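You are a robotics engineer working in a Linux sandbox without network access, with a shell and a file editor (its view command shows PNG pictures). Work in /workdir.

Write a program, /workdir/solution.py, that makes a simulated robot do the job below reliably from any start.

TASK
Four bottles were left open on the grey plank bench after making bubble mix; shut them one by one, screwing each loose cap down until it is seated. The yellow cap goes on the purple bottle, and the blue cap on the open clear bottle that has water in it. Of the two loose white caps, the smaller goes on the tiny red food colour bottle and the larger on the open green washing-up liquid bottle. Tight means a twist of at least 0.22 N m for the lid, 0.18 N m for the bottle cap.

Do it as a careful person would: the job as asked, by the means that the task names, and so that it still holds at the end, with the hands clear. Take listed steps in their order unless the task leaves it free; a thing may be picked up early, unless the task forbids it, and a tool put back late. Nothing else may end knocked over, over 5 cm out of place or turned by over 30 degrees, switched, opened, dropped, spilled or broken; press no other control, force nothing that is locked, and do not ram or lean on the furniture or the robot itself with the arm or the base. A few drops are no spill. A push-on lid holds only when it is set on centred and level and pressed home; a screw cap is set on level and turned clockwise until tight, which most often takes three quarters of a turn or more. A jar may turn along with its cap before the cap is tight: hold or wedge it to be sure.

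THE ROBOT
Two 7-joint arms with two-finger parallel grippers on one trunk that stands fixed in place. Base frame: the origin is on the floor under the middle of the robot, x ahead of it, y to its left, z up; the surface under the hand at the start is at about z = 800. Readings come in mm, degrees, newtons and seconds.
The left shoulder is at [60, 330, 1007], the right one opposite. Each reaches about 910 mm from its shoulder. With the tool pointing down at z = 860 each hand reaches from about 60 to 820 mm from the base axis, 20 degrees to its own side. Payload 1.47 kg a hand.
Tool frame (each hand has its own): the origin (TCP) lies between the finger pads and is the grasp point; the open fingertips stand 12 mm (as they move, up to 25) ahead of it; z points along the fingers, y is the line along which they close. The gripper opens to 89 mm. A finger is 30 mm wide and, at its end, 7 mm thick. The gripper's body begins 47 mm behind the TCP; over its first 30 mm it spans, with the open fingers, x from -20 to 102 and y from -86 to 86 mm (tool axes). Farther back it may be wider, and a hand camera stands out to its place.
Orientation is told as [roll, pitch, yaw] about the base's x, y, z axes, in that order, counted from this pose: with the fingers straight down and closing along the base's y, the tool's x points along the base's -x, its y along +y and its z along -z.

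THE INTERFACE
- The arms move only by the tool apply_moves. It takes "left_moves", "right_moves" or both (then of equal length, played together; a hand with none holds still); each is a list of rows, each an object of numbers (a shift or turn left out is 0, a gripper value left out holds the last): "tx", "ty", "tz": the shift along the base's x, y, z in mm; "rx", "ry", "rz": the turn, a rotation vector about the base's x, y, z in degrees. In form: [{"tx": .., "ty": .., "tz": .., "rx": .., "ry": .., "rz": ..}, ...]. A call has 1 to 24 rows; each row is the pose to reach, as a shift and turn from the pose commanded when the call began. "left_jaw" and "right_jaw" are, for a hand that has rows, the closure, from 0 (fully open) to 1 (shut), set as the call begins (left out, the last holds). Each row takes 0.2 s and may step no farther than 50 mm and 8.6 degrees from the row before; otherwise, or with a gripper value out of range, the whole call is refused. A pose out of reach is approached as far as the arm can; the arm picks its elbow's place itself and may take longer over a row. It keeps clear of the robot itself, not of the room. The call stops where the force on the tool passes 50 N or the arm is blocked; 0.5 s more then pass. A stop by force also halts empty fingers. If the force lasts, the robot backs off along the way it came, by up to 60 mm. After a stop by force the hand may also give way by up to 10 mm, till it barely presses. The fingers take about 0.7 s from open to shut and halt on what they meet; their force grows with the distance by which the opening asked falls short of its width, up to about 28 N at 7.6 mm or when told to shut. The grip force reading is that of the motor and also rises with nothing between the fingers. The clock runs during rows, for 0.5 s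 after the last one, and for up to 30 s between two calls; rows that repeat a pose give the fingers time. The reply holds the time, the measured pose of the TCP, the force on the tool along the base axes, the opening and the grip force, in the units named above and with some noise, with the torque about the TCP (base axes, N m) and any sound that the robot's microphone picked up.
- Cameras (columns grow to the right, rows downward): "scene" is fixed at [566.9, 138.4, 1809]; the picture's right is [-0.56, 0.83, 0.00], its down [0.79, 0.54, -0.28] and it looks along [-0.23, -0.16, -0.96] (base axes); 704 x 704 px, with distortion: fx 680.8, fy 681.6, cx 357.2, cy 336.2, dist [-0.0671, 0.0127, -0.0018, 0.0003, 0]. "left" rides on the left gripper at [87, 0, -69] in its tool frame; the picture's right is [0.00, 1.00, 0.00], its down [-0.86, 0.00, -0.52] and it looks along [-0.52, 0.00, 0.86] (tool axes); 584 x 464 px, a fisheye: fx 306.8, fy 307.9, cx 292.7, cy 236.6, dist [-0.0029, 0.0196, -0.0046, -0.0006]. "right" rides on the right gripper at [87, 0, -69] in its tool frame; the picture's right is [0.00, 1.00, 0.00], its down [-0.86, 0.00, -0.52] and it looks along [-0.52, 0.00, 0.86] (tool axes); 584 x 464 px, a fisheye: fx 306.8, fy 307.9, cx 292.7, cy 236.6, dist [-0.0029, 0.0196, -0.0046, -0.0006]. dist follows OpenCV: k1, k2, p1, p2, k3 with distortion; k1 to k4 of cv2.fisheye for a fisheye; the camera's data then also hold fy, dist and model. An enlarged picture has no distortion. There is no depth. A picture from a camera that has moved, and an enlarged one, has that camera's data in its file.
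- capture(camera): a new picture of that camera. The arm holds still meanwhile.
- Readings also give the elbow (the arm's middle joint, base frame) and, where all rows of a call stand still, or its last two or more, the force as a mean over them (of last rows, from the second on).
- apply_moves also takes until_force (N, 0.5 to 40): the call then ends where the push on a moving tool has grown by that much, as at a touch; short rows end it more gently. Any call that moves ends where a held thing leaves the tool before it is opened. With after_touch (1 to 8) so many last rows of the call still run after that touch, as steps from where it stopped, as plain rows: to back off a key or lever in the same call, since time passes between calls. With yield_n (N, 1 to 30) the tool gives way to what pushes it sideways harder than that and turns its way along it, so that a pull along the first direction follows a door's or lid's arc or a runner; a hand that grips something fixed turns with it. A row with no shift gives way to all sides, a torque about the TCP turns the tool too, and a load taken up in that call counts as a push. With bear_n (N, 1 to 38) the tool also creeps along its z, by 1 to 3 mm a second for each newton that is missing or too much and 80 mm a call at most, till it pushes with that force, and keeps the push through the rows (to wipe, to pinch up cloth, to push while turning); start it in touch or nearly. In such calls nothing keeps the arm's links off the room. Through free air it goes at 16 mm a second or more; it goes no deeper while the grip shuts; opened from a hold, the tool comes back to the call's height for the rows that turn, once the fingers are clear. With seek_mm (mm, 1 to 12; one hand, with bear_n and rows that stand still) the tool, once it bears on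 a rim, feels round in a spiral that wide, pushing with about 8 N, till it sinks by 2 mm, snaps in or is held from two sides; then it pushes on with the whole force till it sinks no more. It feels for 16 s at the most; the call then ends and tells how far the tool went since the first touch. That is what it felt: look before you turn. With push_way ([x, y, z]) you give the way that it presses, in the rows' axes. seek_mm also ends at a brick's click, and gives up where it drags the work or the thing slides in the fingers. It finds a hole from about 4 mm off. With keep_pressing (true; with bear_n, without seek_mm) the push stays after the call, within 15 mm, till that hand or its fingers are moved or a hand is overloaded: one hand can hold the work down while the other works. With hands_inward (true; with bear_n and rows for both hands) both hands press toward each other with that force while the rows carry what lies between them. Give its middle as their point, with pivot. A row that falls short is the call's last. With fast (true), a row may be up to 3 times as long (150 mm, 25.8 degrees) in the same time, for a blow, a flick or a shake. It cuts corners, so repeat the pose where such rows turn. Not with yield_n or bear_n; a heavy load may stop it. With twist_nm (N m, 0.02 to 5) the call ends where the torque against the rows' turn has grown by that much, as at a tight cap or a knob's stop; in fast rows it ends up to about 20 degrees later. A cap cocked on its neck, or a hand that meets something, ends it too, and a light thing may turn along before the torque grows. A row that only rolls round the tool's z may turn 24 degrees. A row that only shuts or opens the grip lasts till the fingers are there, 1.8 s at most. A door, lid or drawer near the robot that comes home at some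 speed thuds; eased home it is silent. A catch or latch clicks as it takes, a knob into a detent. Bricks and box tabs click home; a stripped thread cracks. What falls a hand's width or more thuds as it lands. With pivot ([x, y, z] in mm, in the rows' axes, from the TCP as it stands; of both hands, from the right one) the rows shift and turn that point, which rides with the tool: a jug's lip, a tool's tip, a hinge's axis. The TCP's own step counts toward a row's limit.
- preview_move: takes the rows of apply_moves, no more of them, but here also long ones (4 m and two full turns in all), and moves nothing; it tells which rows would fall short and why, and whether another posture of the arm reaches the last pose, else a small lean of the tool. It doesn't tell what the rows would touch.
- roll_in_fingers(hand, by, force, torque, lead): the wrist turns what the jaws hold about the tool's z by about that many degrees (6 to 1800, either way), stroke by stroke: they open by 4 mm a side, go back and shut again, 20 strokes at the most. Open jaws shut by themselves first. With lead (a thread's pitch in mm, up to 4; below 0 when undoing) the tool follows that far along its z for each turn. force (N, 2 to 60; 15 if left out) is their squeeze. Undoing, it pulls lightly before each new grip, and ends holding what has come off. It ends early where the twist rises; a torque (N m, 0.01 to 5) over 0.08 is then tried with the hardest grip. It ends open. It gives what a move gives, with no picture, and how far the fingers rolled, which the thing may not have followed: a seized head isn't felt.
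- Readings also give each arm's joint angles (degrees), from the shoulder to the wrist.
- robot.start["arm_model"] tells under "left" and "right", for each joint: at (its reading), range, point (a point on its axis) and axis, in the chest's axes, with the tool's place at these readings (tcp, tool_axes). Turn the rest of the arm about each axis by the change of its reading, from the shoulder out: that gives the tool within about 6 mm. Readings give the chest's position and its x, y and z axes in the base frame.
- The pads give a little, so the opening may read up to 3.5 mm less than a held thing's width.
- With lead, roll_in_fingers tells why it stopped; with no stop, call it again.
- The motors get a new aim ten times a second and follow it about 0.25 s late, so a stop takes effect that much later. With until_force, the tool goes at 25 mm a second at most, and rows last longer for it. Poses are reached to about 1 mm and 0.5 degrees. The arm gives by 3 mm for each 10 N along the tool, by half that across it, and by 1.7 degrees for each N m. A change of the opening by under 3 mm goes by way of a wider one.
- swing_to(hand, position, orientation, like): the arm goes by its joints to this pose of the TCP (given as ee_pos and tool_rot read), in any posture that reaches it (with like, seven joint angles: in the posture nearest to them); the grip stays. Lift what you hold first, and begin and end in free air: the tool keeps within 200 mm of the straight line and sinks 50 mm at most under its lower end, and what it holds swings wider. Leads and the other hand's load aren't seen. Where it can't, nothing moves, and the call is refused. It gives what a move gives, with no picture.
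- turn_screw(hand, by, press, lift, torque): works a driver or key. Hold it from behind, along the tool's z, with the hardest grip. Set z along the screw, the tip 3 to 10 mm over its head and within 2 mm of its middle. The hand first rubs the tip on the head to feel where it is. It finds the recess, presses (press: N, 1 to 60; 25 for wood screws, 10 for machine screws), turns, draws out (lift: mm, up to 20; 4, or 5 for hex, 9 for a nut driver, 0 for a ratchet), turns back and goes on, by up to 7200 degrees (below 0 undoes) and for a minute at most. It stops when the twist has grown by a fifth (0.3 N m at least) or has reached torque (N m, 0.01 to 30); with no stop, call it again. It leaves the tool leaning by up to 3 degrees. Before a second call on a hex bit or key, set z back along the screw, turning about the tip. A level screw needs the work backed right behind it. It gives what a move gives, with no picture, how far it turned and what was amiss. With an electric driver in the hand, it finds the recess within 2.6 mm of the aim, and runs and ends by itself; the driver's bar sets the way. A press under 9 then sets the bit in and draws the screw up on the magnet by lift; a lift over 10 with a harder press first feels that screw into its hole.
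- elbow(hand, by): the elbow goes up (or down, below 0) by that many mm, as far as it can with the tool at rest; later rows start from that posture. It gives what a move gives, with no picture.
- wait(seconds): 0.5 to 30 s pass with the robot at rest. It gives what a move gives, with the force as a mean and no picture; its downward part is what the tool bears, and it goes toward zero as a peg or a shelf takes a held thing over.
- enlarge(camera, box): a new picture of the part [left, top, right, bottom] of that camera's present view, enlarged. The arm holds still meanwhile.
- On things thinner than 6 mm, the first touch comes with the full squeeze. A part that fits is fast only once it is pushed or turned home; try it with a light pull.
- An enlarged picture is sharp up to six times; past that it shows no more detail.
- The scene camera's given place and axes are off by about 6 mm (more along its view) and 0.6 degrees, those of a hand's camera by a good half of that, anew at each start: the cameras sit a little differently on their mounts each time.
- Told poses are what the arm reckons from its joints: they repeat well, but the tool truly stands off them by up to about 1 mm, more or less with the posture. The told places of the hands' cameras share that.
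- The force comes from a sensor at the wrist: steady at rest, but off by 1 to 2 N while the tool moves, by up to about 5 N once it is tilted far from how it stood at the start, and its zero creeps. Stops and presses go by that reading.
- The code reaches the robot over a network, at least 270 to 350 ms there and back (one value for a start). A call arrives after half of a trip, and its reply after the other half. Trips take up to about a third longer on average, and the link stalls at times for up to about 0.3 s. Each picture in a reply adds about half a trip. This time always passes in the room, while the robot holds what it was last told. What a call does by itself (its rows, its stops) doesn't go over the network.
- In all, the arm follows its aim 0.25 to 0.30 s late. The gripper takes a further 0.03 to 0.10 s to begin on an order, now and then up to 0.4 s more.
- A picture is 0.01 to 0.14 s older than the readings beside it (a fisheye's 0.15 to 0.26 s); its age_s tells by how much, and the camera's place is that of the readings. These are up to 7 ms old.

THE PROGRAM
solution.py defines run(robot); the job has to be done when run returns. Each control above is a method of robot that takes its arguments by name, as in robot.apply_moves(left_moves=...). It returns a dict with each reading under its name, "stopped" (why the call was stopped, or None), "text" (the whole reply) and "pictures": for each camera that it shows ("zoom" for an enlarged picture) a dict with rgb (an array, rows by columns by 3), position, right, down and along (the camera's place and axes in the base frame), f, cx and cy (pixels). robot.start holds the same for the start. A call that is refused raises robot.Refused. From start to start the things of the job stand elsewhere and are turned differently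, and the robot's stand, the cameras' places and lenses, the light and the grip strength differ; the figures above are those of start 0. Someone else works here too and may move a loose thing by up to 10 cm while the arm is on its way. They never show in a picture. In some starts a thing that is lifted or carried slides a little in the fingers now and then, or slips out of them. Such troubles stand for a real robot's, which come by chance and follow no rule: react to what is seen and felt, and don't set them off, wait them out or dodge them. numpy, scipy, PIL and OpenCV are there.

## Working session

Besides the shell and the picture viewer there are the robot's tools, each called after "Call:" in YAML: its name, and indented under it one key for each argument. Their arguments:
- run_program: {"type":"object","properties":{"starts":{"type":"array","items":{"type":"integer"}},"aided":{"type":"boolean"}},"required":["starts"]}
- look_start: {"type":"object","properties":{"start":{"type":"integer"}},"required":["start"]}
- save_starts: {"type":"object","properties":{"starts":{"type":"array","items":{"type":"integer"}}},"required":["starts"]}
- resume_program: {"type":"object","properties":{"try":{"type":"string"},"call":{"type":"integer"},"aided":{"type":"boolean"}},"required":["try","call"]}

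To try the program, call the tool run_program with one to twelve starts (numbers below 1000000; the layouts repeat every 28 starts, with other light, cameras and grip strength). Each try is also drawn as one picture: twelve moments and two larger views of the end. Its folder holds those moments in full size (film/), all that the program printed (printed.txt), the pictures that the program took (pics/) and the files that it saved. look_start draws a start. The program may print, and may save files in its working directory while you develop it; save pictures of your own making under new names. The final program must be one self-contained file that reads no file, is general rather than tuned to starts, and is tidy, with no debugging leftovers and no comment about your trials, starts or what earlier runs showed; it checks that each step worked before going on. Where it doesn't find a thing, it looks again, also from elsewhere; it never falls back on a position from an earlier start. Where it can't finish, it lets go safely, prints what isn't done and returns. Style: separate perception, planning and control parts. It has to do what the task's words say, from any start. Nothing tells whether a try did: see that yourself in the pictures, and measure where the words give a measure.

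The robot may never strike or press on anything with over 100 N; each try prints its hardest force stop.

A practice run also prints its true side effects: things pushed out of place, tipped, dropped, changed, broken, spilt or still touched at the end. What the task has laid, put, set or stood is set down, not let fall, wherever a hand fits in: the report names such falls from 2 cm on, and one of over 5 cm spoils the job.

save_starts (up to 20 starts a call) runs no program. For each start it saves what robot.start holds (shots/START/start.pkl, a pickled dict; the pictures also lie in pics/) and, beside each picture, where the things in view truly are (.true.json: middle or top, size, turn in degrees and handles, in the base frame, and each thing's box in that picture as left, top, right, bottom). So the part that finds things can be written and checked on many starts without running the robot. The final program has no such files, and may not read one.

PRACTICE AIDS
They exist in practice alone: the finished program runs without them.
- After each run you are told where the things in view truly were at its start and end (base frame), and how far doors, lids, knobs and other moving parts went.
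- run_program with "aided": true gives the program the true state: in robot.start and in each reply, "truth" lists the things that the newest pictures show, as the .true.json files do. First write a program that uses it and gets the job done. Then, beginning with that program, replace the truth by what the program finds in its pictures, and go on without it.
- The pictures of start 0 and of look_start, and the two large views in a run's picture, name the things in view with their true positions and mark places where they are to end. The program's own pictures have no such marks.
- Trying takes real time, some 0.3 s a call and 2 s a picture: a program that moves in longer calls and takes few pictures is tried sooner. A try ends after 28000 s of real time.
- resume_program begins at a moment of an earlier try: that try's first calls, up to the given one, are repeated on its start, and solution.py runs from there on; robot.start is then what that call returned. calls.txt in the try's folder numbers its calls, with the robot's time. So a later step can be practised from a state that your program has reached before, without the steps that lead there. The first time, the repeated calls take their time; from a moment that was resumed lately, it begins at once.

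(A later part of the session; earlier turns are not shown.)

```bash
cd /workdir && cat src/a_common.py src/b_perception.py
```

```text
"""Screw four loose caps onto their bottles with two arms.

One hand takes a bottle from the side and holds it (drawing it nearer if the other hand cannot
reach it); the other brings the cap from above and turns it, stroke by stroke, until the wrist
feels that it is tight.  Lengths are in mm, angles in degrees, all in the base frame.
"""
from collections import Counter
from dataclasses import dataclass
from itertools import islice

import cv2
import numpy as np
from scipy.ndimage import map_coordinates
from scipy.optimize import least_squares
from scipy.spatial import ConvexHull
from scipy.spatial.transform import Rotation

# ======================================================================================
# The things of the job
# ======================================================================================

BENCH = 800.0
SEATED_RISE = 3.5         # the top of a tight cap stands this far above the mouth
LOOSE_RISE = 6.0          # and that of a cap that is only set on, this far
SIDES = ("left", "right")
UP = np.array([0.0, 0.0, 1.0])


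@dataclass(frozen=True)
class Cap:
    name: str
    colour: str
    radius: float
    height: float

    @property
    def top(self):
        return BENCH + self.height


@dataclass(frozen=True)
class Bottle:
    name: str
    colour: str
    radius: float
    height: float
    shoulder: float       # height up to which the body keeps its full width
    rings: tuple          # depth below the mouth and radius of the round edges of its neck
    patch: tuple          # depth, inner and outer radius of the ring that shows its colour
    cap: Cap
    tight: float          # twist at which its cap is tight, N m
    squeeze: float        # opening that is asked of the holding hand: soft bottles take no full grip

    @property
    def top(self):
        return BENCH + self.height


BOTTLES = (
    Bottle("purple bottle", "purple", 27.0, 133.0, 95.0, ((0, 13.3), (0, 14.5), (16.5, 17.7)), (38, 20, 25),
           Cap("yellow cap", "yellow", 18.0, 16.0), 0.22, 48.5),
    Bottle("clear bottle", "clear", 31.5, 184.0, 135.0,
           ((0, 11.0), (0, 11.9), (12.6, 13.2), (12.6, 14.0), (15.5, 14.1), (17, 15.3)), (14, 12.5, 15),
           Cap("blue cap", "blue", 15.0, 14.0), 0.18, 56.0),
    Bottle("red bottle", "red", 15.0, 73.0, 46.0, ((0, 7.6), (0, 8.8), (15.5, 12.0)), (26, 11.5, 14),
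           Cap("small white cap", "white", 12.0, 16.0), 0.22, 0.0),
    Bottle("green bottle", "green", 28.0, 163.0, 122.0, ((0, 11.6), (0, 12.8), (16.5, 15.8)), (38, 19, 25),
           Cap("large white cap", "white", 16.0, 16.0), 0.22, 50.5),
)
CAPS = tuple(bottle.cap for bottle in BOTTLES)


class Setback(Exception):
    """A step did not work out; the bottle can be tried again from a fresh look."""


def at(xy, z):
    return np.array([xy[0], xy[1], z], float)


def direction(heading):
    return np.array([np.cos(np.radians(heading)), np.sin(np.radians(heading)), 0.0])


def heading_of(vector):
    return float(np.degrees(np.arctan2(vector[1], vector[0])))


def wrap(angle):
    return (angle + 180.0) % 360.0 - 180.0


def tool_axes(heading, dip=90.0):
    """Tool axes (columns) with level jaws and the fingers `dip` below the horizontal.

    The fingers point along `heading`; with the fingers straight down, the camera stands out that way.
    """
    ahead, c, s = direction(heading), np.cos(np.radians(dip)), np.sin(np.radians(dip))
    x, z = s * ahead + c * UP, c * ahead - s * UP
    return np.column_stack([x, np.cross(z, x), z])


def other(side):
    return SIDES[1 - SIDES.index(side)]


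# ======================================================================================
# Perception: finding round things in pictures, and learning how the cameras sit
# ======================================================================================

BENCH_AREA = (np.array([590.0, 0.0]), np.array([330.0, 560.0]))      # middle and half size of a search
NUDGE = 115.0             # someone else may move a thing about this far

# Range of hue (degrees), range of saturation, least brightness.
COLOURS = {
    "purple": ((240, 295), (0.25, 1.0), 0.12),
    "clear": ((195, 250), (0.08, 0.47), 0.2),
    "red": ((335, 375), (0.4, 1.0), 0.1),
    "green": ((62, 135), (0.15, 0.7), 0.18),
    "yellow": ((36, 68), (0.35, 1.0), 0.25),
    "blue": ((182, 228), (0.3, 1.0), 0.3),
    "white": ((-180, 540), (-1.0, 0.3), 0.3),
}
# A pale face also has to stand out from what surrounds it: weights of red, green and blue, and by how much.
PALE = {"white": ((0.33, 0.33, 0.33), 0.4), "clear": ((-1.0, 0.0, 1.0), 0.1)}
SURROUND = 11.0


WHOLE, NEAR_HALF, FAR_HALF = 0, 1, -1


@dataclass(frozen=True)
class Looks:
    """What shows of a thing from above."""
    circles: tuple        # height and radius of its round edges, and which part of them shows
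    patches: tuple        # height, inner and outer radius and colour of its plain faces
    least: float          # the score from which it counts as seen

    @property
    def top(self):
        return self.circles[0][0]

    @property
    def in_any_light(self):
        """What is left to tell it by at a known place: a cap's flat top may glare or lie in a hand's shadow."""
        return Looks(self.circles, (), 0.5) if self.patches[0][1] == 0.0 else self


def cap_looks(cap, top, least=0.72):
    outline = (top - 0.7, cap.radius - 0.25, FAR_HALF), (top - cap.height, cap.radius - 0.25, NEAR_HALF)
    return Looks(outline, ((top, 0.0, cap.radius - 3.0, cap.colour),), least)


def looks_of(thing, rise=None):
    """How a thing looks; `rise` tells how far the cap on a bottle stands above its mouth."""
    if isinstance(thing, Cap):
        return cap_looks(thing, thing.top)
    if rise is not None:
        return cap_looks(thing.cap, thing.top + rise, 0.55)
    circles = tuple((thing.top - depth, radius, WHOLE) for depth, radius in thing.rings)
    body = (thing.top - thing.patch[0], *thing.patch[1:], thing.colour)
    return Looks(circles, (body,), 0.38 if thing.colour == "clear" else 0.5)


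def remounted(position, axes, offset):
    """A camera's pose, moved by a shift and a turn along its own axes."""
    return position + axes @ offset[:3], axes @ Rotation.from_rotvec(offset[3:], degrees=True).as_matrix()


class Picture:
    def __init__(self, camera, data, mounts):
        self.camera, self.data, self.mounts = camera, data, mounts
        self.told = np.array(data["position"]), np.column_stack([data[k] for k in ("right", "down", "along")])
        self.size = np.array(data["rgb"].shape[1::-1])

    @property
    def pose(self):
        return remounted(*self.told, self.mounts[self.camera])

    def pixels(self, points):
        position, axes = self.pose
        x, y, z = np.moveaxis((points - position) @ axes, -1, 0)
        model, k = self.data.get("model"), self.data.get("dist")
        if model == "fisheye":
            r = np.hypot(x, y) + 1e-9
            angle = np.arctan2(r, z)
            bent = angle * np.polyval([*k[::-1], 1.0], angle ** 2) / r
            u, v = x * bent, y * bent
        else:
            u, v = x / np.maximum(z, 1e-3), y / np.maximum(z, 1e-3)
            if model:
                r2 = np.minimum(u * u + v * v, 2.0)
                gain = np.polyval([k[4], k[1], k[0], 1.0], r2)
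                u, v = (u * gain + 2 * k[2] * u * v + k[3] * (r2 + 2 * u * u),
                        v * gain + 2 * k[3] * u * v + k[2] * (r2 + 2 * v * v))
        f = self.data["f"]
        return np.stack([f * u + self.data["cx"], self.data.get("fy", f) * v + self.data["cy"]], -1) - 0.5

    def shows(self, point, border=0.0):
        pixel = self.pixels(point)
        return bool((pixel > border).all() and (pixel < self.size - border).all())

    def fineness(self, point):
        """Pixels to a millimetre at this point."""
        return self.data["f"] / np.linalg.norm(point - self.pose[0])

    def plan_view(self, middle, cells, scale, z):
        """The level plane at height z as seen from above: rows run along x, columns along y."""
        x, y = (m + np.arange(-n, n + 1) / scale for m, n in zip(middle, cells))
        pixels = self.pixels(np.dstack(np.broadcast_arrays(x[:, None], y[None], z))).astype(np.float32)
        excess = self.fineness(at(middle, z)) / scale
        image = self.data["rgb"].astype(np.float32) / 255.0
        if excess > 1.3:
            image = cv2.GaussianBlur(image, (0, 0), 0.4 * excess)
        return cv2.remap(image, pixels[..., 0], pixels[..., 1], cv2.INTER_LINEAR)


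def edge_directions(view):
    """For each pixel, twice the angle of its colour edge as a complex number, short where there is none."""
    dx, dy = np.gradient(cv2.GaussianBlur(np.log(view + 0.08), (0, 0), 1.0), axis=(0, 1))
    return ((dx + 1j * dy) ** 2).sum(2) / ((dx * dx + dy * dy).sum(2) + 0.03 ** 2)


def offsets(reach):
    steps = np.arange(-int(reach) - 3, int(reach) + 4)
    return steps[:, None] + 1j * steps[None]


def roundness(edges, radius, facing):
    """How well the edges around each pixel run along a circle: 1 for a clean one, 0 for straight stripes.

    With a direction in `facing` (a complex number), only that half of the circle counts.
    """
    around = offsets(radius)
    weight = np.exp(-0.5 * ((np.abs(around) - radius) / 0.8) ** 2) * ((around * np.conj(facing)).real >= 0)
    kernel = weight / weight.sum() * np.exp(2j * np.angle(around))
    return cv2.filter2D(edges.real, -1, kernel.real) + cv2.filter2D(edges.imag, -1, kernel.imag)


def ring_mean(values, inner, outer):
    distance = np.abs(offsets(outer))
    ring = ((distance >= inner) & (distance <= outer)).astype(np.float32)
    return cv2.filter2D(values.astype(np.float32), -1, ring / ring.sum())


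def colour_match(view, scale, inner, outer, colour):
    """How well a ring around each pixel shows this colour, from 0 to 1."""
    (first, last), (palest, fullest), darkest = COLOURS[colour]
    hue, saturation, brightness = cv2.split(cv2.cvtColor(view, cv2.COLOR_RGB2HSV))
    fits = ((hue - first) % 360 < last - first) & (saturation > palest) & (saturation <= fullest)
    match = np.clip(ring_mean(fits & (brightness > darkest), inner * scale, outer * scale) / 0.55, 0.0, 1.0)
    if colour in PALE:
        weights, enough = PALE[colour]
        tone = np.log(view + 0.08) @ np.array(weights, np.float32)
        around = ring_mean(tone, (outer + 4.0) * scale, (outer + SURROUND) * scale)
        if inner:
            around = np.maximum(around, ring_mean(tone, 0.0, (inner - 3.0) * scale))
        match *= np.clip((ring_mean(tone, inner * scale, outer * scale) - around) / enough, 0.0, 1.0)
    return match


def likeness(picture, looks, middle, half, scale):
    """A map of how much the picture looks like the thing standing at each place."""
    widest = max([circle[1] for circle in looks.circles] + [patch[2] + SURROUND for patch in looks.patches])
    border = int(widest * scale) + 6
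    cells = np.ceil(np.broadcast_to(half, 2) * scale).astype(int) + border
    facing, circles = complex(*(picture.pose[0][:2] - middle)), looks.circles
    if abs(facing) < 1.5 * np.max(half):
        facing, circles = 0j, [circle for circle in circles if circle[2] != NEAR_HALF]
    edges = {z: edge_directions(picture.plan_view(middle, cells, scale, z)) for z in {c[0] for c in circles}}
    score = np.mean([roundness(edges[z], radius * scale, part * facing) for z, radius, part in circles], 0)
    for z, inner, outer, colour in looks.patches:
        score *= colour_match(picture.plan_view(middle, cells, scale, z), scale, inner, outer, colour)
    return score[border:-border, border:-border]


def peaks(picture, looks, middle, half, scale, count=1):
    """The best places (score, xy) for a thing within a box."""
    score = likeness(picture, looks, middle, half, scale)
    found = []
    for _ in range(count):
        row, column = np.add(np.unravel_index(score[1:-1, 1:-1].argmax(), np.subtract(score.shape, 2)), 1)
        cell = np.array([row, column], float)
        for axis, (a, b, c) in enumerate((score[row - 1:row + 2, column], score[row, column - 1:column + 2])):
            cell[axis] += np.clip(0.5 * (a - c) / min(a - 2 * b + c, -1e-9), -0.5, 0.5)
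        found.append((float(score[row, column]), middle + (cell - np.array(score.shape) // 2) / scale))
        cv2.circle(score, (int(column), int(row)), int(25 * scale), -1.0, -1)
    return found


def find_near(picture, looks, xy, within):
    """The best place (score, xy) for a thing that is expected near xy."""
    scale = float(np.clip(1.5 * picture.fineness(at(xy, looks.top)), 1.2, 5.0))
    if within * scale > 130:
        xy, within = peaks(picture, looks, xy, within, max(1.2, 130 / within))[0][1], 4.0
    return peaks(picture, looks, xy, within, scale)[0]


def outlines(cap, centres, axes, eye):
    """Closed rows of points round a cap as the camera sees it, one for each pose (middle and axis)."""
    along = ((eye - centres) * axes).sum(1, keepdims=True)
    toward = eye - centres - along * axes
    distance = np.linalg.norm(toward, axis=1, keepdims=True) + 1e-6
    toward, near = toward / distance, np.where(along < 0.0, -axes, axes)
    graze = np.arccos(np.minimum(cap.radius / distance, 1.0))
    corners, steps = [0, 16, 20, 40, 44], np.arange(45)
    angle = graze * np.interp(steps, corners, [-1, 1, 1, -1, -1]) + np.interp(steps, corners, [0, 0, 0, 1, 1]) * 2 * np.pi
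    height = np.interp(steps, corners, [-1, -1, 1, 1, -1]) * (cap.height / 2 - 0.3)
    out = np.cos(angle)[..., None] * toward[:, None] + np.sin(angle)[..., None] * np.cross(near, toward)[:, None]
    return centres[:, None] + (cap.radius - 0.25) * out + height[:, None] * near[:, None]


def best_pose(picture, cap, centres, axes, scale):
    """Of many poses of a cap, the one (score, middle, axis) whose outline the picture shows best."""
    centres, axes = (poses.reshape(-1, 3) for poses in np.broadcast_arrays(centres, axes))
    zoom = scale / picture.fineness(centres.mean(0))
    image = cv2.resize(picture.data["rgb"], None, fx=zoom, fy=zoom, interpolation=cv2.INTER_AREA)
    edges = edge_directions(image.astype(np.float32) / 255.0)
    pixels = (picture.pixels(outlines(cap, centres, axes, picture.pose[0])) + 0.5) * zoom - 0.5
    column, row = np.moveaxis((pixels[:, 1:] + pixels[:, :-1]) / 2, -1, 0)
    seen = map_coordinates(edges, [row, column], order=1)
    run = np.diff(pixels[..., 1] + 1j * pixels[..., 0])
    scores = -(seen * np.exp(-2j * np.angle(run)) * np.abs(run)).real.sum(1) / np.abs(run).sum(1)
    best = scores.argmax()
    return float(scores[best]), centres[best], axes[best]


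def grid(middle, half, step):
    """Level places round a point."""
    steps = np.arange(-half, half + step / 2, step)
    return middle + np.stack(np.broadcast_arrays(steps[:, None], steps[None], 0.0), -1).reshape(-1, 3)


class Sighting:
    """The middle of a thing's top as one picture shows it."""

    def __init__(self, picture, point, score):
        position, axes = picture.pose
        self.camera, self.told, self.mounts = picture.camera, picture.told, picture.mounts
        self.ray, self.z, self.score = (point - position) @ axes, point[2], score

    @property
    def xy(self):
        position, axes = remounted(*self.told, self.mounts[self.camera])
        ray = axes @ self.ray
        return (position + ray * (self.z - position[2]) / ray[2])[:2]


class Rig:
    """How the cameras really sit, learnt from things that were seen from several places."""

    CAMERAS = ("scene", *SIDES)
    DOUBT = np.array([[6, 6, 12, 0.6, 0.6, 0.6], [3, 3, 3, 0.35, 0.35, 0.35], [3, 3, 3, 0.35, 0.35, 0.35]])

    def __init__(self):
        self.mounts = {camera: np.zeros(6) for camera in self.CAMERAS}
        self.groups = []

    def learn(self, groups):
        """Take in groups of sightings, each of one thing that stood still, and fit the mounts anew."""
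        self.groups += [group for group in groups if len(group) > 1]
        seen = [(number, sighting) for number, group in enumerate(self.groups) for sighting in group]
        if not seen:
            return
        owner, camera = np.array([(number, self.CAMERAS.index(s.camera)) for number, s in seen]).T
        origins, axes, rays, heights = map(np.array, zip(*[(*s.told, s.ray, s.z) for _, s in seen]))
        scatter = np.clip(np.linalg.norm(rays, axis=1), 150.0, 400.0) / 1000.0

        def misfit(values, slack):
            mounts, places = values[:18].reshape(3, 6), values[18:].reshape(-1, 2)
            start = origins + np.einsum("nij,nj->ni", axes, mounts[camera, :3])
            way = np.einsum("nij,nj->ni", axes, Rotation.from_rotvec(mounts[camera, 3:], degrees=True).apply(rays))
            hits = start + way * ((heights - start[:, 2]) / way[:, 2])[:, None]
            error = (hits[:, :2] - places[owner]) / (scatter[:, None] + slack)
            size = (error ** 2).sum(1, keepdims=True) / 4.0 + 1e-9
            return np.concatenate([(error * np.sqrt(np.log1p(size) / size)).ravel(), (mounts / self.DOUBT).ravel()])

        values = np.concatenate([*self.mounts.values(), *[np.median([s.xy for s in g], 0) for g in self.groups]])
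        for slack in (5.0, 1.0, 0.0):
            values = least_squares(misfit, values, args=(slack,), max_nfev=30).x
        self.mounts.update(zip(self.CAMERAS, values[:18].reshape(3, 6)))


class Eyes:
    """Takes pictures and finds things in them."""

    def __init__(self, link):
        self.link, self.rig = link, Rig()

    def picture(self, camera, box=None):
        return Picture(camera, self.link.picture(camera, box), self.rig.mounts)

    def close_up(self, wide, point, reach=45.0):
        half = np.clip(reach * wide.fineness(point), wide.size.max() / 12, wide.size.min() / 2 - 1)
        middle = np.clip(wide.pixels(point), half, wide.size - half)
        return self.picture(wide.camera, [*(middle - half), *(middle + half)])

    @staticmethod
    def spot(picture, looks, xy, within):
        """The thing's sighting if the picture shows it near xy, else None."""
        if not picture.shows(at(xy, looks.top)):
            return None
        score, xy = find_near(picture, looks, xy, within)
        return Sighting(picture, at(xy, looks.top), score) if score > looks.least else None

    def confirms(self, wide, looks, xy):
        """Whether a thing is still at its place; an enlarged picture settles a doubt."""
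        looks = looks.in_any_light
        if find_near(wide, looks, xy, 4.0)[0] > looks.least:
            return True
        return find_near(self.close_up(wide, at(xy, looks.top)), looks, xy, 5.0)[0] > 0.75 * looks.least

    def search(self, wide, looks, middle, half):
        """Go through the likeliest places in a box, and make sure of each in an enlarged picture."""
        for score, xy in peaks(wide, looks, middle, half, 1.0, 3):
            if score > 0.6 * looks.least and wide.shows(at(xy, looks.top)):
                sighting = self.spot(self.close_up(wide, at(xy, looks.top)), looks, xy, 6.0)
                if sighting:
                    return sighting
        return None
```

```bash
cd /workdir && cat src/c_planning.py
```

```text
# ======================================================================================
# Planning: arm model, clearances, and the choice of grips
# ======================================================================================

FULL_OPENING = 89.0
TRAVEL_Z = 1045.0         # a hand pointing down clears every bottle at this height
SWING_Z = 1110.0          # height at which an arm changes its posture
CAP_GRIP = 13.0           # the TCP stands this far above the top of a gripped cap
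LOOK_RISE = 82.0          # from this far above a mouth, the hand's camera sees it past the held cap
CARRY_LIFT = 10.0         # a bottle is carried this far above the bench
TWIST_LIMIT = 150.0       # a hand pointing down turns this far from facing away from its shoulder
MARGIN = 8.0              # least clearance that a plan keeps


def beads(start, end, radius):
    """Spheres (x, y, z, r) that fill a capsule."""
    start, end = np.asarray(start, float), np.asarray(end, float)
    count = int(np.ceil(np.linalg.norm(end - start) / radius)) + 1
    return np.column_stack([np.linspace(start, end, count), np.full(count, radius)])


def fingertip(opening):
    """How far the fingertips stand ahead of the TCP."""
    return float(np.interp(opening, [30, 60, 89], [25, 21, 12]))


def hand_shape(opening):
    """The hand as spheres in the tool frame."""
    pad, tip = opening / 2, fingertip(opening)
    knuckle_y, knuckle_z = np.interp(opening, [30, 60, 89], [58, 69, 78]), tip - 75
    parts = [beads([0, -29, -70], [0, 29, -70], 23), beads([8, -29, -70], [8, 29, -70], 23),
             beads([2, -22, -105], [2, 22, -105], 31), beads([0, -9, -135], [0, 9, -135], 37),
             beads([0, 0, -150], [0, 0, -225], 39), beads([0, -44, -163], [0, 44, -163], 12),
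             beads([91, -9, -83], [91, 9, -83], 17), beads([80, 0, -95], [38, 0, -119], 8)]
    for y in (-1, 1):
        parts += [beads([x, y * (pad + 4), tip - 4], [x, y * (pad + 4), tip - 38], 5) for x in (-10, 10)]
        parts += [beads([0, y * (pad + 7), tip - 14], [0, y * (pad + 10), tip - 46], 8),
                  beads([0, y * (pad + 10), tip - 46], [0, y * knuckle_y, knuckle_z], 9),
                  beads([0, y * knuckle_y, knuckle_z], [0, y * 45, -82], 9),
                  beads([-9, y * 40, -58], [17, y * 40, -58], 11),
                  beads([-47, y * 9, -90], [-47, y * 9, -109], 11)]
    return np.vstack(parts)


def placed(shape, position, axes):
    """Spheres of the tool frame, moved to one or many tool positions."""
    centres = shape[:, :3] @ axes.T + np.asarray(position, float)[..., None, :]
    radii = np.broadcast_to(shape[:, 3:], centres.shape[:-1] + (1,))
    return np.concatenate([centres, radii], -1)


def gap_between(a, b):
    """Least gap between two sets of spheres."""
    a, b = a.reshape(-1, 4), b.reshape(-1, 4)
    distance = np.linalg.norm(a[:, None, :3] - b[None, :, :3], axis=2)
    return float((distance - a[:, None, 3] - b[None, :, 3]).min())


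def columns_of(thing, xy):
    """A thing as upright cylinders (x, y, radius, top)."""
    if isinstance(thing, Cap):
        return [(*xy, thing.radius, thing.top)]
    neck = thing.cap.radius
    return [(*xy, thing.radius, BENCH + thing.shoulder),
            (*xy, (thing.radius + neck) / 2 + 2, thing.top - 21.0),
            (*xy, neck, thing.top + LOOSE_RISE)]


def overhead_z(thing):
    """The height from which a hand comes down on a thing."""
    return max(TRAVEL_Z, thing.top + LOOK_RISE)


def crowding(xy, places):
    """What it costs to stand a bottle so near to other things that hands lack room."""
    return sum(1.5 * max(0.0, 130.0 - np.linalg.norm(xy - place)) for place in places.values())


def gap_to_columns(spheres, columns):
    """Least gap from each set of spheres (last two axes) to the cylinders."""
    if not len(columns):
        return np.full(spheres.shape[:-2], np.inf)
    s = spheres[..., None, :]
    out = np.hypot(s[..., 0] - columns[:, 0], s[..., 1] - columns[:, 1]) - columns[:, 2]
    over = s[..., 2] - columns[:, 3]
    distance = np.hypot(np.maximum(out, 0), np.maximum(over, 0)) + np.minimum(np.maximum(out, over), 0)
    return (distance - s[..., 3]).min((-1, -2))


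def line(start, end, step=15.0):
    start, end = np.asarray(start, float), np.asarray(end, float)
    return np.linspace(start, end, int(np.ceil(np.linalg.norm(end - start) / step)) + 1)


def waypoints(stops, step):
    return np.vstack([stops[:1]] + [line(a, b, step)[1:] for a, b in zip(stops, stops[1:])])


def in_sight(eye, point, radius, spheres, columns):
    """Whether nothing stands between a camera and a round face."""
    path = line(point, eye, 12.0)
    cone = np.column_stack([path, np.linspace(radius, 0.0, len(path))])[1:-4]
    return gap_between(cone, spheres) > 0 and gap_to_columns(cone, columns) > 0


def next_probe(misses):
    """The likeliest offset of a neck from its measured place, given those at which a cap met its rim."""
    places = grid(np.zeros(3), 5.0, 0.25)[:, :2]
    odds = np.exp(-0.5 * (np.linalg.norm(places, axis=1) / 1.5) ** 2)
    for miss in misses:
        odds *= 1.0 - 0.9 * np.exp(-(np.linalg.norm(places - miss, axis=1) / 1.1) ** 6)
    return places[odds.argmax()]


class Arm:
    """Kinematics of one arm, from the robot's own model."""

    def __init__(self, start, side):
        model, chest = start["arm_model"][side], np.array(start["chest axes"]).T
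        origin = np.array(start["chest position"])
        self.home = np.array(model["at"])
        self.limits = np.array(model["range"]) + [8.0, -8.0]
        self.points = np.array(model["point"]) @ chest.T + origin
        self.axes = np.array(model["axis"]) @ chest.T
        self.axes /= np.linalg.norm(self.axes, axis=1, keepdims=True)
        self.tcp = chest @ np.array(model["tcp"]) + origin
        self.tool = chest @ np.array(model["tool_axes"]).T
        self.shoulder = self.points[0]
        self.sense = np.sign(self.axes[0, 2])

    def forward(self, joints):
        """Tool positions and axes, joint points and joint axes for rows of joint angles."""
        turn, shift = np.tile(np.eye(3), (len(joints), 1, 1)), np.zeros((len(joints), 3))
        points, axes = [], []
        for point, axis, angle in zip(self.points, self.axes, (joints - self.home).T):
            points.append(turn @ point + shift)
            axes.append(turn @ axis)
            turn = turn @ Rotation.from_rotvec(np.radians(angle)[:, None] * axis).as_matrix()
            shift = points[-1] - turn @ point
        return turn @ self.tcp + shift, turn @ self.tool, np.stack(points, 1), np.stack(axes, 1)

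    def inverse(self, positions, axes, seeds):
        """Elbow-up joint angles for rows of tool poses, and which of them were reached."""
        count = max(len(np.atleast_2d(positions)), len(np.atleast_2d(seeds)))
        joints = np.array(np.broadcast_to(seeds, (count, 7)), float)
        joints[:, 2] = 0.0
        free, lever = [0, 1, 3, 4, 5, 6], 200.0
        for _ in range(30):
            tcp, tool, points, spins = self.forward(joints)
            turn = Rotation.from_matrix(axes @ tool.transpose(0, 2, 1)).as_rotvec()
            error = np.hstack([positions - tcp, lever * turn])
            reached = np.linalg.norm(error, axis=1) < 0.5
            if reached.all():
                break
            jacobian = np.concatenate([np.cross(spins, tcp[:, None] - points), lever * spins], 2)[:, free]
            normal = jacobian @ jacobian.transpose(0, 2, 1) + 100.0 * np.eye(6)
            step = np.degrees(np.linalg.solve(normal, jacobian @ error[..., None])[..., 0])
            joints[:, free] += step / np.maximum(1.0, np.abs(step).max(1, keepdims=True) / 25.0)
            joints = np.clip(joints, *self.limits.T)
        return joints, reached & (joints[:, 3] > 42.0)

    def bearing(self, xy):
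        return heading_of(np.asarray(xy)[:2] - self.shoulder[:2])

    def pointing_down(self, position, heading):
        """Joint angles with the wrist in its plain posture, or None out of reach."""
        bearing = self.bearing(position)
        twist = wrap(heading - bearing)
        seed = [self.sense * bearing, 15, 0, 95, 0, 70, -self.sense * twist]
        joints, reached = self.inverse(position, tool_axes(heading), seed)
        return joints[0] if reached[0] and abs(twist) <= TWIST_LIMIT else None

    def from_the_side(self, position, axes):
        """The postures that reach a pose with the tool nearly level."""
        swivel = self.sense * self.bearing(position - 250.0 * axes[:, 2])
        seeds = [[swivel, 30, 0, 95, roll, 60, spin] for roll in (-120, 120) for spin in (-100, 0, 100)]
        joints, reached = self.inverse(position, axes, seeds)
        found = joints[reached & (joints[:, 5] > 20.0)]
        return found[np.unique(np.sign(found[:, 4]), return_index=True)[1]]

    def links(self, joints):
        """The arm from its shoulder to its wrist as spheres, for rows of joint angles."""
        tcp, tool, points, _ = self.forward(np.atleast_2d(joints))
        stops = [points[:, 1], points[:, 3], points[:, 5], tcp - 255.0 * tool[:, :, 2]]
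        parts = []
        for start, end, radii in zip(stops, stops[1:], ([65] * 6, [65] * 3 + [58] * 5, [58, 52, 46])):
            share = np.linspace(0, 1, len(radii))[:, None]
            centres = start[:, None] * (1 - share) + end[:, None] * share
            parts.append(np.dstack([centres, np.broadcast_to(radii, centres.shape[:2])]))
        return np.concatenate(parts, 1)


@dataclass
class SideGrip:
    """How a hand takes a bottle from the side."""
    bottle: Bottle
    heading: float

    def __post_init__(self):
        small = self.bottle.shoulder < 60.0
        self.axes = tool_axes(self.heading, 16.5 if small else 15.0)
        self.depth = 14.0 if small else 8.0
        self.height = BENCH + (36.0 if small else 46.0)
        self.opening = min(FULL_OPENING, 2 * self.bottle.radius + 26.0)
        hand = placed(hand_shape(2 * self.bottle.radius), self.position([0.0, 0.0]), self.axes)
        self.load = np.vstack([hand, [0.0, 0.0, BENCH, self.bottle.radius + 3.0]])

    def position(self, xy):
        return at(xy, self.height) - self.depth * self.axes[:, 2]

    def stand_off(self, xy):
        """Where the open hand waits, with its fingertips short of the bottle."""
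        back = self.bottle.radius + fingertip(self.opening) - self.depth + 8.0
        return self.position(xy) - back * self.axes[:, 2]

    def overhead(self, xy):
        return at(self.stand_off(xy), SWING_Z)

    def loaded(self, xy):
        """The hand, and last the foot of the bottle in it, as spheres."""
        return self.load + [xy[0], xy[1], 0.0, 0.0]

    def way_in(self, xy, step):
        return waypoints([self.overhead(xy), self.stand_off(xy), self.position(xy)], step)

    def swept(self, xy):
        """The room that the open hand takes up on its way in, as spheres."""
        return placed(hand_shape(self.opening), self.way_in(xy, 15.0), self.axes).reshape(-1, 4)


@dataclass
class Descent:
    """How a hand pointing down gets its fingers round a cap."""
    side: str
    opening: float
    heading: float            # the roomiest heading
    stroke: tuple             # first and last heading of the widest clockwise turn that is free
    room: np.ndarray          # what the hand sweeps on its way down, as spheres


@dataclass
class SetPlan:
    """How one hand takes a cap from the bench and sets it on its bottle."""
    pick: Descent
    seat: Descent
    room: np.ndarray


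@dataclass
class HoldPlan:
    """How a hand takes a bottle from the side, and where it carries it."""
    holder: str
    grip: SideGrip
    route: list               # places of the bottle, from where it stands to where it is wanted
    posture: np.ndarray       # joint angles above the stand-off place
    joints: np.ndarray        # joint angles at the end of the route
    body: np.ndarray          # the holding arm and hand there, as spheres
    sequel: object = None     # the plan for what happens there

    @property
    def room(self):
        carried = map(self.grip.loaded, waypoints(self.route, 40.0))
        return np.vstack([self.grip.swept(self.route[0]), *carried, self.body, self.sequel.room])


class Planner:
    """Chooses grips and places that keep both arms clear of everything on the bench."""

    def __init__(self, start):
        self.arms = {side: Arm(start, side) for side in SIDES}
        self.known = np.zeros((0, 2))
        self.front = None
        self.bounds = np.zeros((0, 3))
        self.fence = []
        self.failures = []        # hand, thing and heading of the tries that went wrong

    def rest(self, side):
        """A place beside the work where a hand hides nothing from the scene camera."""
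        shoulder = self.arms[side].shoulder
        return np.array([shoulder[0] + 290.0, shoulder[1] * 1.45, SWING_Z])

    def waiting_place(self, side):
        """Where a hand waits with a cap: beside the work, but over the bench."""
        return np.array([self.front + 70.0, self.rest(side)[1], TRAVEL_Z])

    def learn(self, places):
        """Take the bench as clear among and beside the things of the job, and fence off what lies behind."""
        self.known = np.vstack([self.known, *places.values()])
        self.front = self.front or float(np.median(np.sort(self.known[:, 0])[:len(CAPS)]))
        behind = self.known[self.known[:, 0] > self.front]
        hull = ConvexHull(np.vstack([behind, [[self.front, -1100.0], [self.front, 1100.0], [self.front + 50.0, 0.0]]]))
        posts = [xy + 115.0 * bound[:2] for ends, bound in zip(hull.points[hull.simplices], hull.equations)
                 if bound[0] > 0 for xy in line(*ends, 70.0)]
        self.fence = [(*xy, 40.0, BENCH + 170.0) for xy in posts
                      if abs(xy[1]) < 750.0 and np.linalg.norm(self.known - xy, axis=1).min() > 185.0]
        flanks = [[0.0, sign, -(sign * self.known[:, 1]).max() - 80.0] for sign in (-1.0, 1.0)]
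        self.bounds = np.vstack([hull.equations, flanks])

    def obstacles(self, places, without=()):
        columns = [c for thing, xy in places.items() if thing not in without for c in columns_of(thing, xy)]
        return np.array(columns + self.fence).reshape(-1, 4)

    def distrust(self, side, thing, heading):
        """How much a way of getting at a thing is like those that went wrong before."""
        return sum(max(0.0, 1.0 - abs(wrap(heading - tried)) / 30.0)
                   for who, what, tried in self.failures if (who, what) == (side, thing))

    # ---- from above --------------------------------------------------------------------

    def descent(self, side, thing, xy, columns, holder=None):
        """How a hand gets at a cap on the bench or at the top of a bottle, or None."""
        cap, top = (thing, thing.top) if thing in CAPS else (thing.cap, thing.top + LOOSE_RISE)
        arm, opening = self.arms[side], 2 * cap.radius + 14.0
        low, high, bearing = at(xy, top + CAP_GRIP - 3.0), at(xy, overhead_z(thing)), arm.bearing(xy)
        postures = [arm.pointing_down(position, bearing) for position in (low, high)]
        if any(joints is None for joints in postures):
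            return None
        links = arm.links(np.array(postures))
        if gap_to_columns(links, columns).min() < MARGIN or (holder and gap_between(links, holder.body) < 3 * MARGIN):
            return None
        shape, widest, run = hand_shape(opening), [], []
        for twist in np.arange(TWIST_LIMIT, -TWIST_LIMIT - 1, -10.0):
            heading = bearing + twist
            hand = placed(shape, line(low, high, 25.0), tool_axes(heading))
            gap = gap_to_columns(hand, columns).min()
            if holder:
                gap = min(gap, gap_between(hand[0], holder.body) + MARGIN / 2,
                          gap_between(hand[0], holder.body[holder.body[:, 3] > 40.0]) - MARGIN)
            merit = min(gap, 30.0) - 0.02 * abs(twist) - 15.0 * self.distrust(side, thing, heading)
            run = run + [(merit, heading, hand)] if gap > MARGIN else []
            widest = max(widest, run, key=len)
        if not widest:
            return None
        spare = max(0, len(widest) - 18)
        stroke = widest[spare // 2][1], widest[spare // 2 - spare - 1][1]
        _, heading, hand = max(widest, key=lambda option: option[0])
        return Descent(side, opening, heading, stroke, hand.reshape(-1, 4))

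    def pick(self, side, cap, places):
        return self.descent(side, cap, places[cap], self.obstacles(places, without=(cap,)))

    def setting(self, bottle, places):
        """How one hand can put the cap on the bottle where it stands, or None."""
        xy, columns = places[bottle], self.obstacles(places, without=(bottle, bottle.cap))
        for side in sorted(SIDES, key=lambda side: np.linalg.norm(xy - self.arms[side].shoulder[:2])):
            seat = self.descent(side, bottle, xy, columns)
            pick = seat and self.pick(side, bottle.cap, places)
            if pick:
                return SetPlan(pick, seat, np.vstack([pick.room, seat.room]))
        return None

    def climb(self, pick, bottle, places, start):
        """Where a hand with a cap gets to its travelling height: as far along its way as it has room to."""
        shape, columns = hand_shape(2 * bottle.cap.radius), self.obstacles(places, without=(bottle.cap,))
        for share in (0.8, 0.6, 0.4, 0.2, 0.0):
            corner = at(start[:2] + share * (places[bottle] - start[:2]), overhead_z(bottle))
            hand = placed(shape, line(start, corner), tool_axes(pick.heading))
            within_twist = abs(pick.heading - self.arms[pick.side].bearing(corner)) <= TWIST_LIMIT + 5.0
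            if within_twist and gap_to_columns(hand, columns).min() > 2.5 * MARGIN:
                break
        return corner

    def spot_for(self, side, cap, places, near):
        """The free place nearest to `near` at which this hand can put a cap down, or None."""
        columns = self.obstacles(places, without=(cap,))
        spots = [np.array([self.front + back, y]) for back in (0.0, 40.0, 80.0)
                 for y in np.arange(self.known[:, 1].min() - 40.0, self.known[:, 1].max() + 41.0, 35.0)]
        for xy in sorted([near, *spots], key=lambda xy: np.linalg.norm(xy - near)):
            if gap_to_columns(np.array([[*xy, BENCH, 30.0]]), columns) > 0 and self.descent(side, cap, xy, columns):
                return xy
        return None

    # ---- from the side -----------------------------------------------------------------

    def tightening(self, bottle, places):
        """How to hold a bottle where the other hand can turn its cap, or None."""
        def drawback(holder, goal):
            return self.strain(other(holder), goal)

        columns = self.obstacles(places, without=(bottle,))
        for hold in islice(self.holds(bottle, places[bottle], columns, drawback), 60):
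            hold.sequel = self.descent(other(hold.holder), bottle, hold.route[-1], columns, hold)
            if hold.sequel and hold.sequel.stroke[0] - hold.sequel.stroke[1] > 45.0:
                return hold
        return None

    def strain(self, side, xy):
        """What it costs a hand to work from above at a place."""
        reach = np.linalg.norm(xy - self.arms[side].shoulder[:2])
        return 1.5 * max(0.0, reach - 610.0) if reach < 680.0 else np.inf

    def fetching(self, bottle, places):
        """How to carry a bottle to a place where it can get its cap, or None."""
        others = {thing: xy for thing, xy in places.items() if thing != bottle}
        sides = [side for side in SIDES if self.pick(side, bottle.cap, others)]

        def drawback(holder, goal):
            setting = min(self.strain(side, goal) for side in sides)
            return setting + min(self.strain(other(holder), goal), 250.0) + crowding(goal, others)

        return self.clearing(bottle, places, drawback, lambda moved: self.setting(bottle, moved)) if sides else None

    def next_step(self, bottle, places):
        """The plan for what a bottle needs next, or None if its neighbours leave no room for it."""
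        if bottle.cap in places:
            return self.setting(bottle, places) or self.fetching(bottle, places)
        return self.tightening(bottle, places)

    def making_room(self, bottle, places):
        """How to move a neighbour aside so that the work on a bottle can go on, or None."""
        wanted = [places[thing] for thing in (bottle, bottle.cap) if thing in places]
        neighbours = [thing for thing in BOTTLES if thing in places and thing != bottle]
        for neighbour in sorted(neighbours, key=lambda thing: np.linalg.norm(wanted - places[thing], axis=1).min()):
            others = {thing: xy for thing, xy in places.items() if thing != neighbour}
            plan = self.next_step(bottle, others)
            if plan is None:
                continue
            room = plan.room
            room = room[room[:, 2] - room[:, 3] < neighbour.top + 50.0]

            def drawback(_, goal):
                gap = gap_to_columns(room, np.array(columns_of(neighbour, goal)))
                return 3.0 * max(0.0, 50.0 - gap) + crowding(goal, others) if gap > 3 * MARGIN else np.inf

            hold = self.clearing(neighbour, places, drawback, lambda moved: self.next_step(bottle, moved))
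            if hold:
                return hold
        return None

    def clearing(self, bottle, places, drawback, sequel):
        """The cheapest move of a bottle after which `sequel` finds a plan, or None."""
        refused = []
        for hold in islice(self.moves(bottle, places, drawback), 120):
            goal = hold.route[-1]
            if len(refused) < 8 and all(np.linalg.norm(goal - xy) > 30.0 for xy in refused):
                hold.sequel = sequel({**places, bottle: goal})
                if hold.sequel:
                    return hold
                refused.append(goal)
        return None

    def putting_back(self, bottle, places, home):
        """How to carry a bottle to where it belongs, or at least nearer to it, or None."""
        within = min(38.0, np.linalg.norm(places[bottle] - home) - 12.0)

        def drawback(_, goal):
            distance = np.linalg.norm(goal - home)
            return 8.0 * distance if distance < within else np.inf

        return next(self.moves(bottle, places, drawback), None)

    def moves(self, bottle, places, drawback):
        """Those holds after which the hand can let go at the end of the route."""
        columns = self.obstacles(places, without=(bottle,))
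        for hold in self.holds(bottle, places[bottle], columns, drawback):
            grip, goal = hold.grip, hold.route[-1]
            if (gap_to_columns(grip.swept(goal), columns) > MARGIN
                    and self.follow(hold.holder, grip.way_in(goal, 40.0), grip.axes, hold.joints, columns) is not None):
                yield hold

    def holds(self, bottle, xy, columns, drawback):
        """Ways to take a bottle and carry it, the cheapest first.

        `drawback` gives the extra cost of bringing it to a place with a hand, infinite where that is of no use.
        """
        options = []
        for grip, gap in self.grips(bottle, xy, columns):
            for route, length, room in self.routes(grip, xy, columns):
                for holder in SIDES:
                    extra = drawback(holder, route[-1])
                    if extra < np.inf:
                        slant = abs(grip.heading - self.arms[holder].bearing(xy))
                        cost = length + 40.0 * (length > 0) + 0.5 * slant + 8.0 * max(0.0, 28.0 - min(gap, room))
                        cost += extra + 200.0 * self.distrust(holder, bottle, grip.heading)
                        options.append((cost, holder, grip, route))
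        return self.reachable(options, columns)

    @staticmethod
    def grips(bottle, xy, columns):
        """The side grips that the open hand has room for, each with its least gap."""
        for heading in np.arange(-96.0, 97.0, 6.0):
            grip = SideGrip(bottle, heading)
            gap = gap_to_columns(grip.swept(xy), columns)
            if gap > MARGIN:
                yield grip, gap

    def routes(self, grip, xy, columns):
        """Free ways (stops, length, least gap) to carry a bottle without turning the hand."""
        pitch, cells = 25.0, 12
        ahead, aside = direction(grip.heading)[:2], direction(grip.heading + 90.0)[:2]
        steps = pitch * np.arange(-cells, cells + 1)
        grid = xy + steps[:, None, None] * ahead + steps[None, :, None] * aside
        allowed = (grid @ self.bounds[:, :2].T + self.bounds[:, 2]).max(2) < 20.0
        room = np.full(allowed.shape, -1.0)
        room[allowed] = [gap_to_columns(grip.loaded(place), columns) for place in grid[allowed]]
        middle = np.array([cells, cells])
        yield [xy], 0.0, np.inf
        least = min(MARGIN + 4.0, room[cells, cells])
        for goal in np.argwhere(room > 2 * MARGIN):
            for corners in ([], [[goal[0], cells]], [[cells, goal[1]]]):
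                stops = np.array([middle, *corners, goal])
                lengths = np.linalg.norm(np.diff(stops, axis=0), axis=1)
                gap = room[tuple(np.rint(waypoints(stops, 0.5)).astype(int).T)].min()
                if lengths.all() and gap >= least:
                    yield list(grid[tuple(stops.T)]), pitch * lengths.sum(), gap
                    break

    def reachable(self, options, columns):
        """Those options (cost, hand, grip, route) that the arm can follow, the cheapest first."""
        postures = {}
        for _, holder, grip, route in sorted(options, key=lambda option: option[0]):
            key = holder, grip.heading
            if key not in postures:
                postures[key] = self.postures(holder, grip, route[0], columns)
            if postures[key] is None:
                continue
            above, gripping = postures[key]
            path = np.array([grip.position(place) for place in waypoints(route, 40.0)])
            joints = self.follow(holder, path, grip.axes, gripping, columns)
            if joints is not None:
                body = np.vstack([self.arms[holder].links(joints[-1])[0], grip.loaded(route[-1])[:-1]])
                yield HoldPlan(holder, grip, route, above, joints[-1], body)

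    def follow(self, side, positions, axes, seed, columns):
        """Joint angles along a path if the arm's links stay clear all the way, else None."""
        arm = self.arms[side]
        joints, reached = arm.inverse(positions, axes, seed)
        if not reached.all() or (joints[:, 5] < 15.0).any() or np.abs(np.diff(joints, axis=0)).max(initial=0) > 30:
            return None
        links = arm.links(joints)
        above_bench = (links[..., 2] - links[..., 3]).min() - BENCH
        idle = self.arms[other(side)].shoulder
        trunk = np.array([[idle[0], idle[1], 115.0, idle[2] + 300.0], [-100.0, 0.0, 60.0, 2500.0]])
        gap = min(above_bench, gap_to_columns(links, np.vstack([columns, trunk])).min())
        return joints if gap > 2 * MARGIN else None

    def postures(self, side, grip, xy, columns):
        """Joint angles above the bottle and at the grip, or None."""
        for seed in self.arms[side].from_the_side(grip.position(xy), grip.axes):
            joints = self.follow(side, grip.way_in(xy, 40.0), grip.axes, seed, columns)
            if joints is not None:
                return joints[0], joints[-1]
        return None
```

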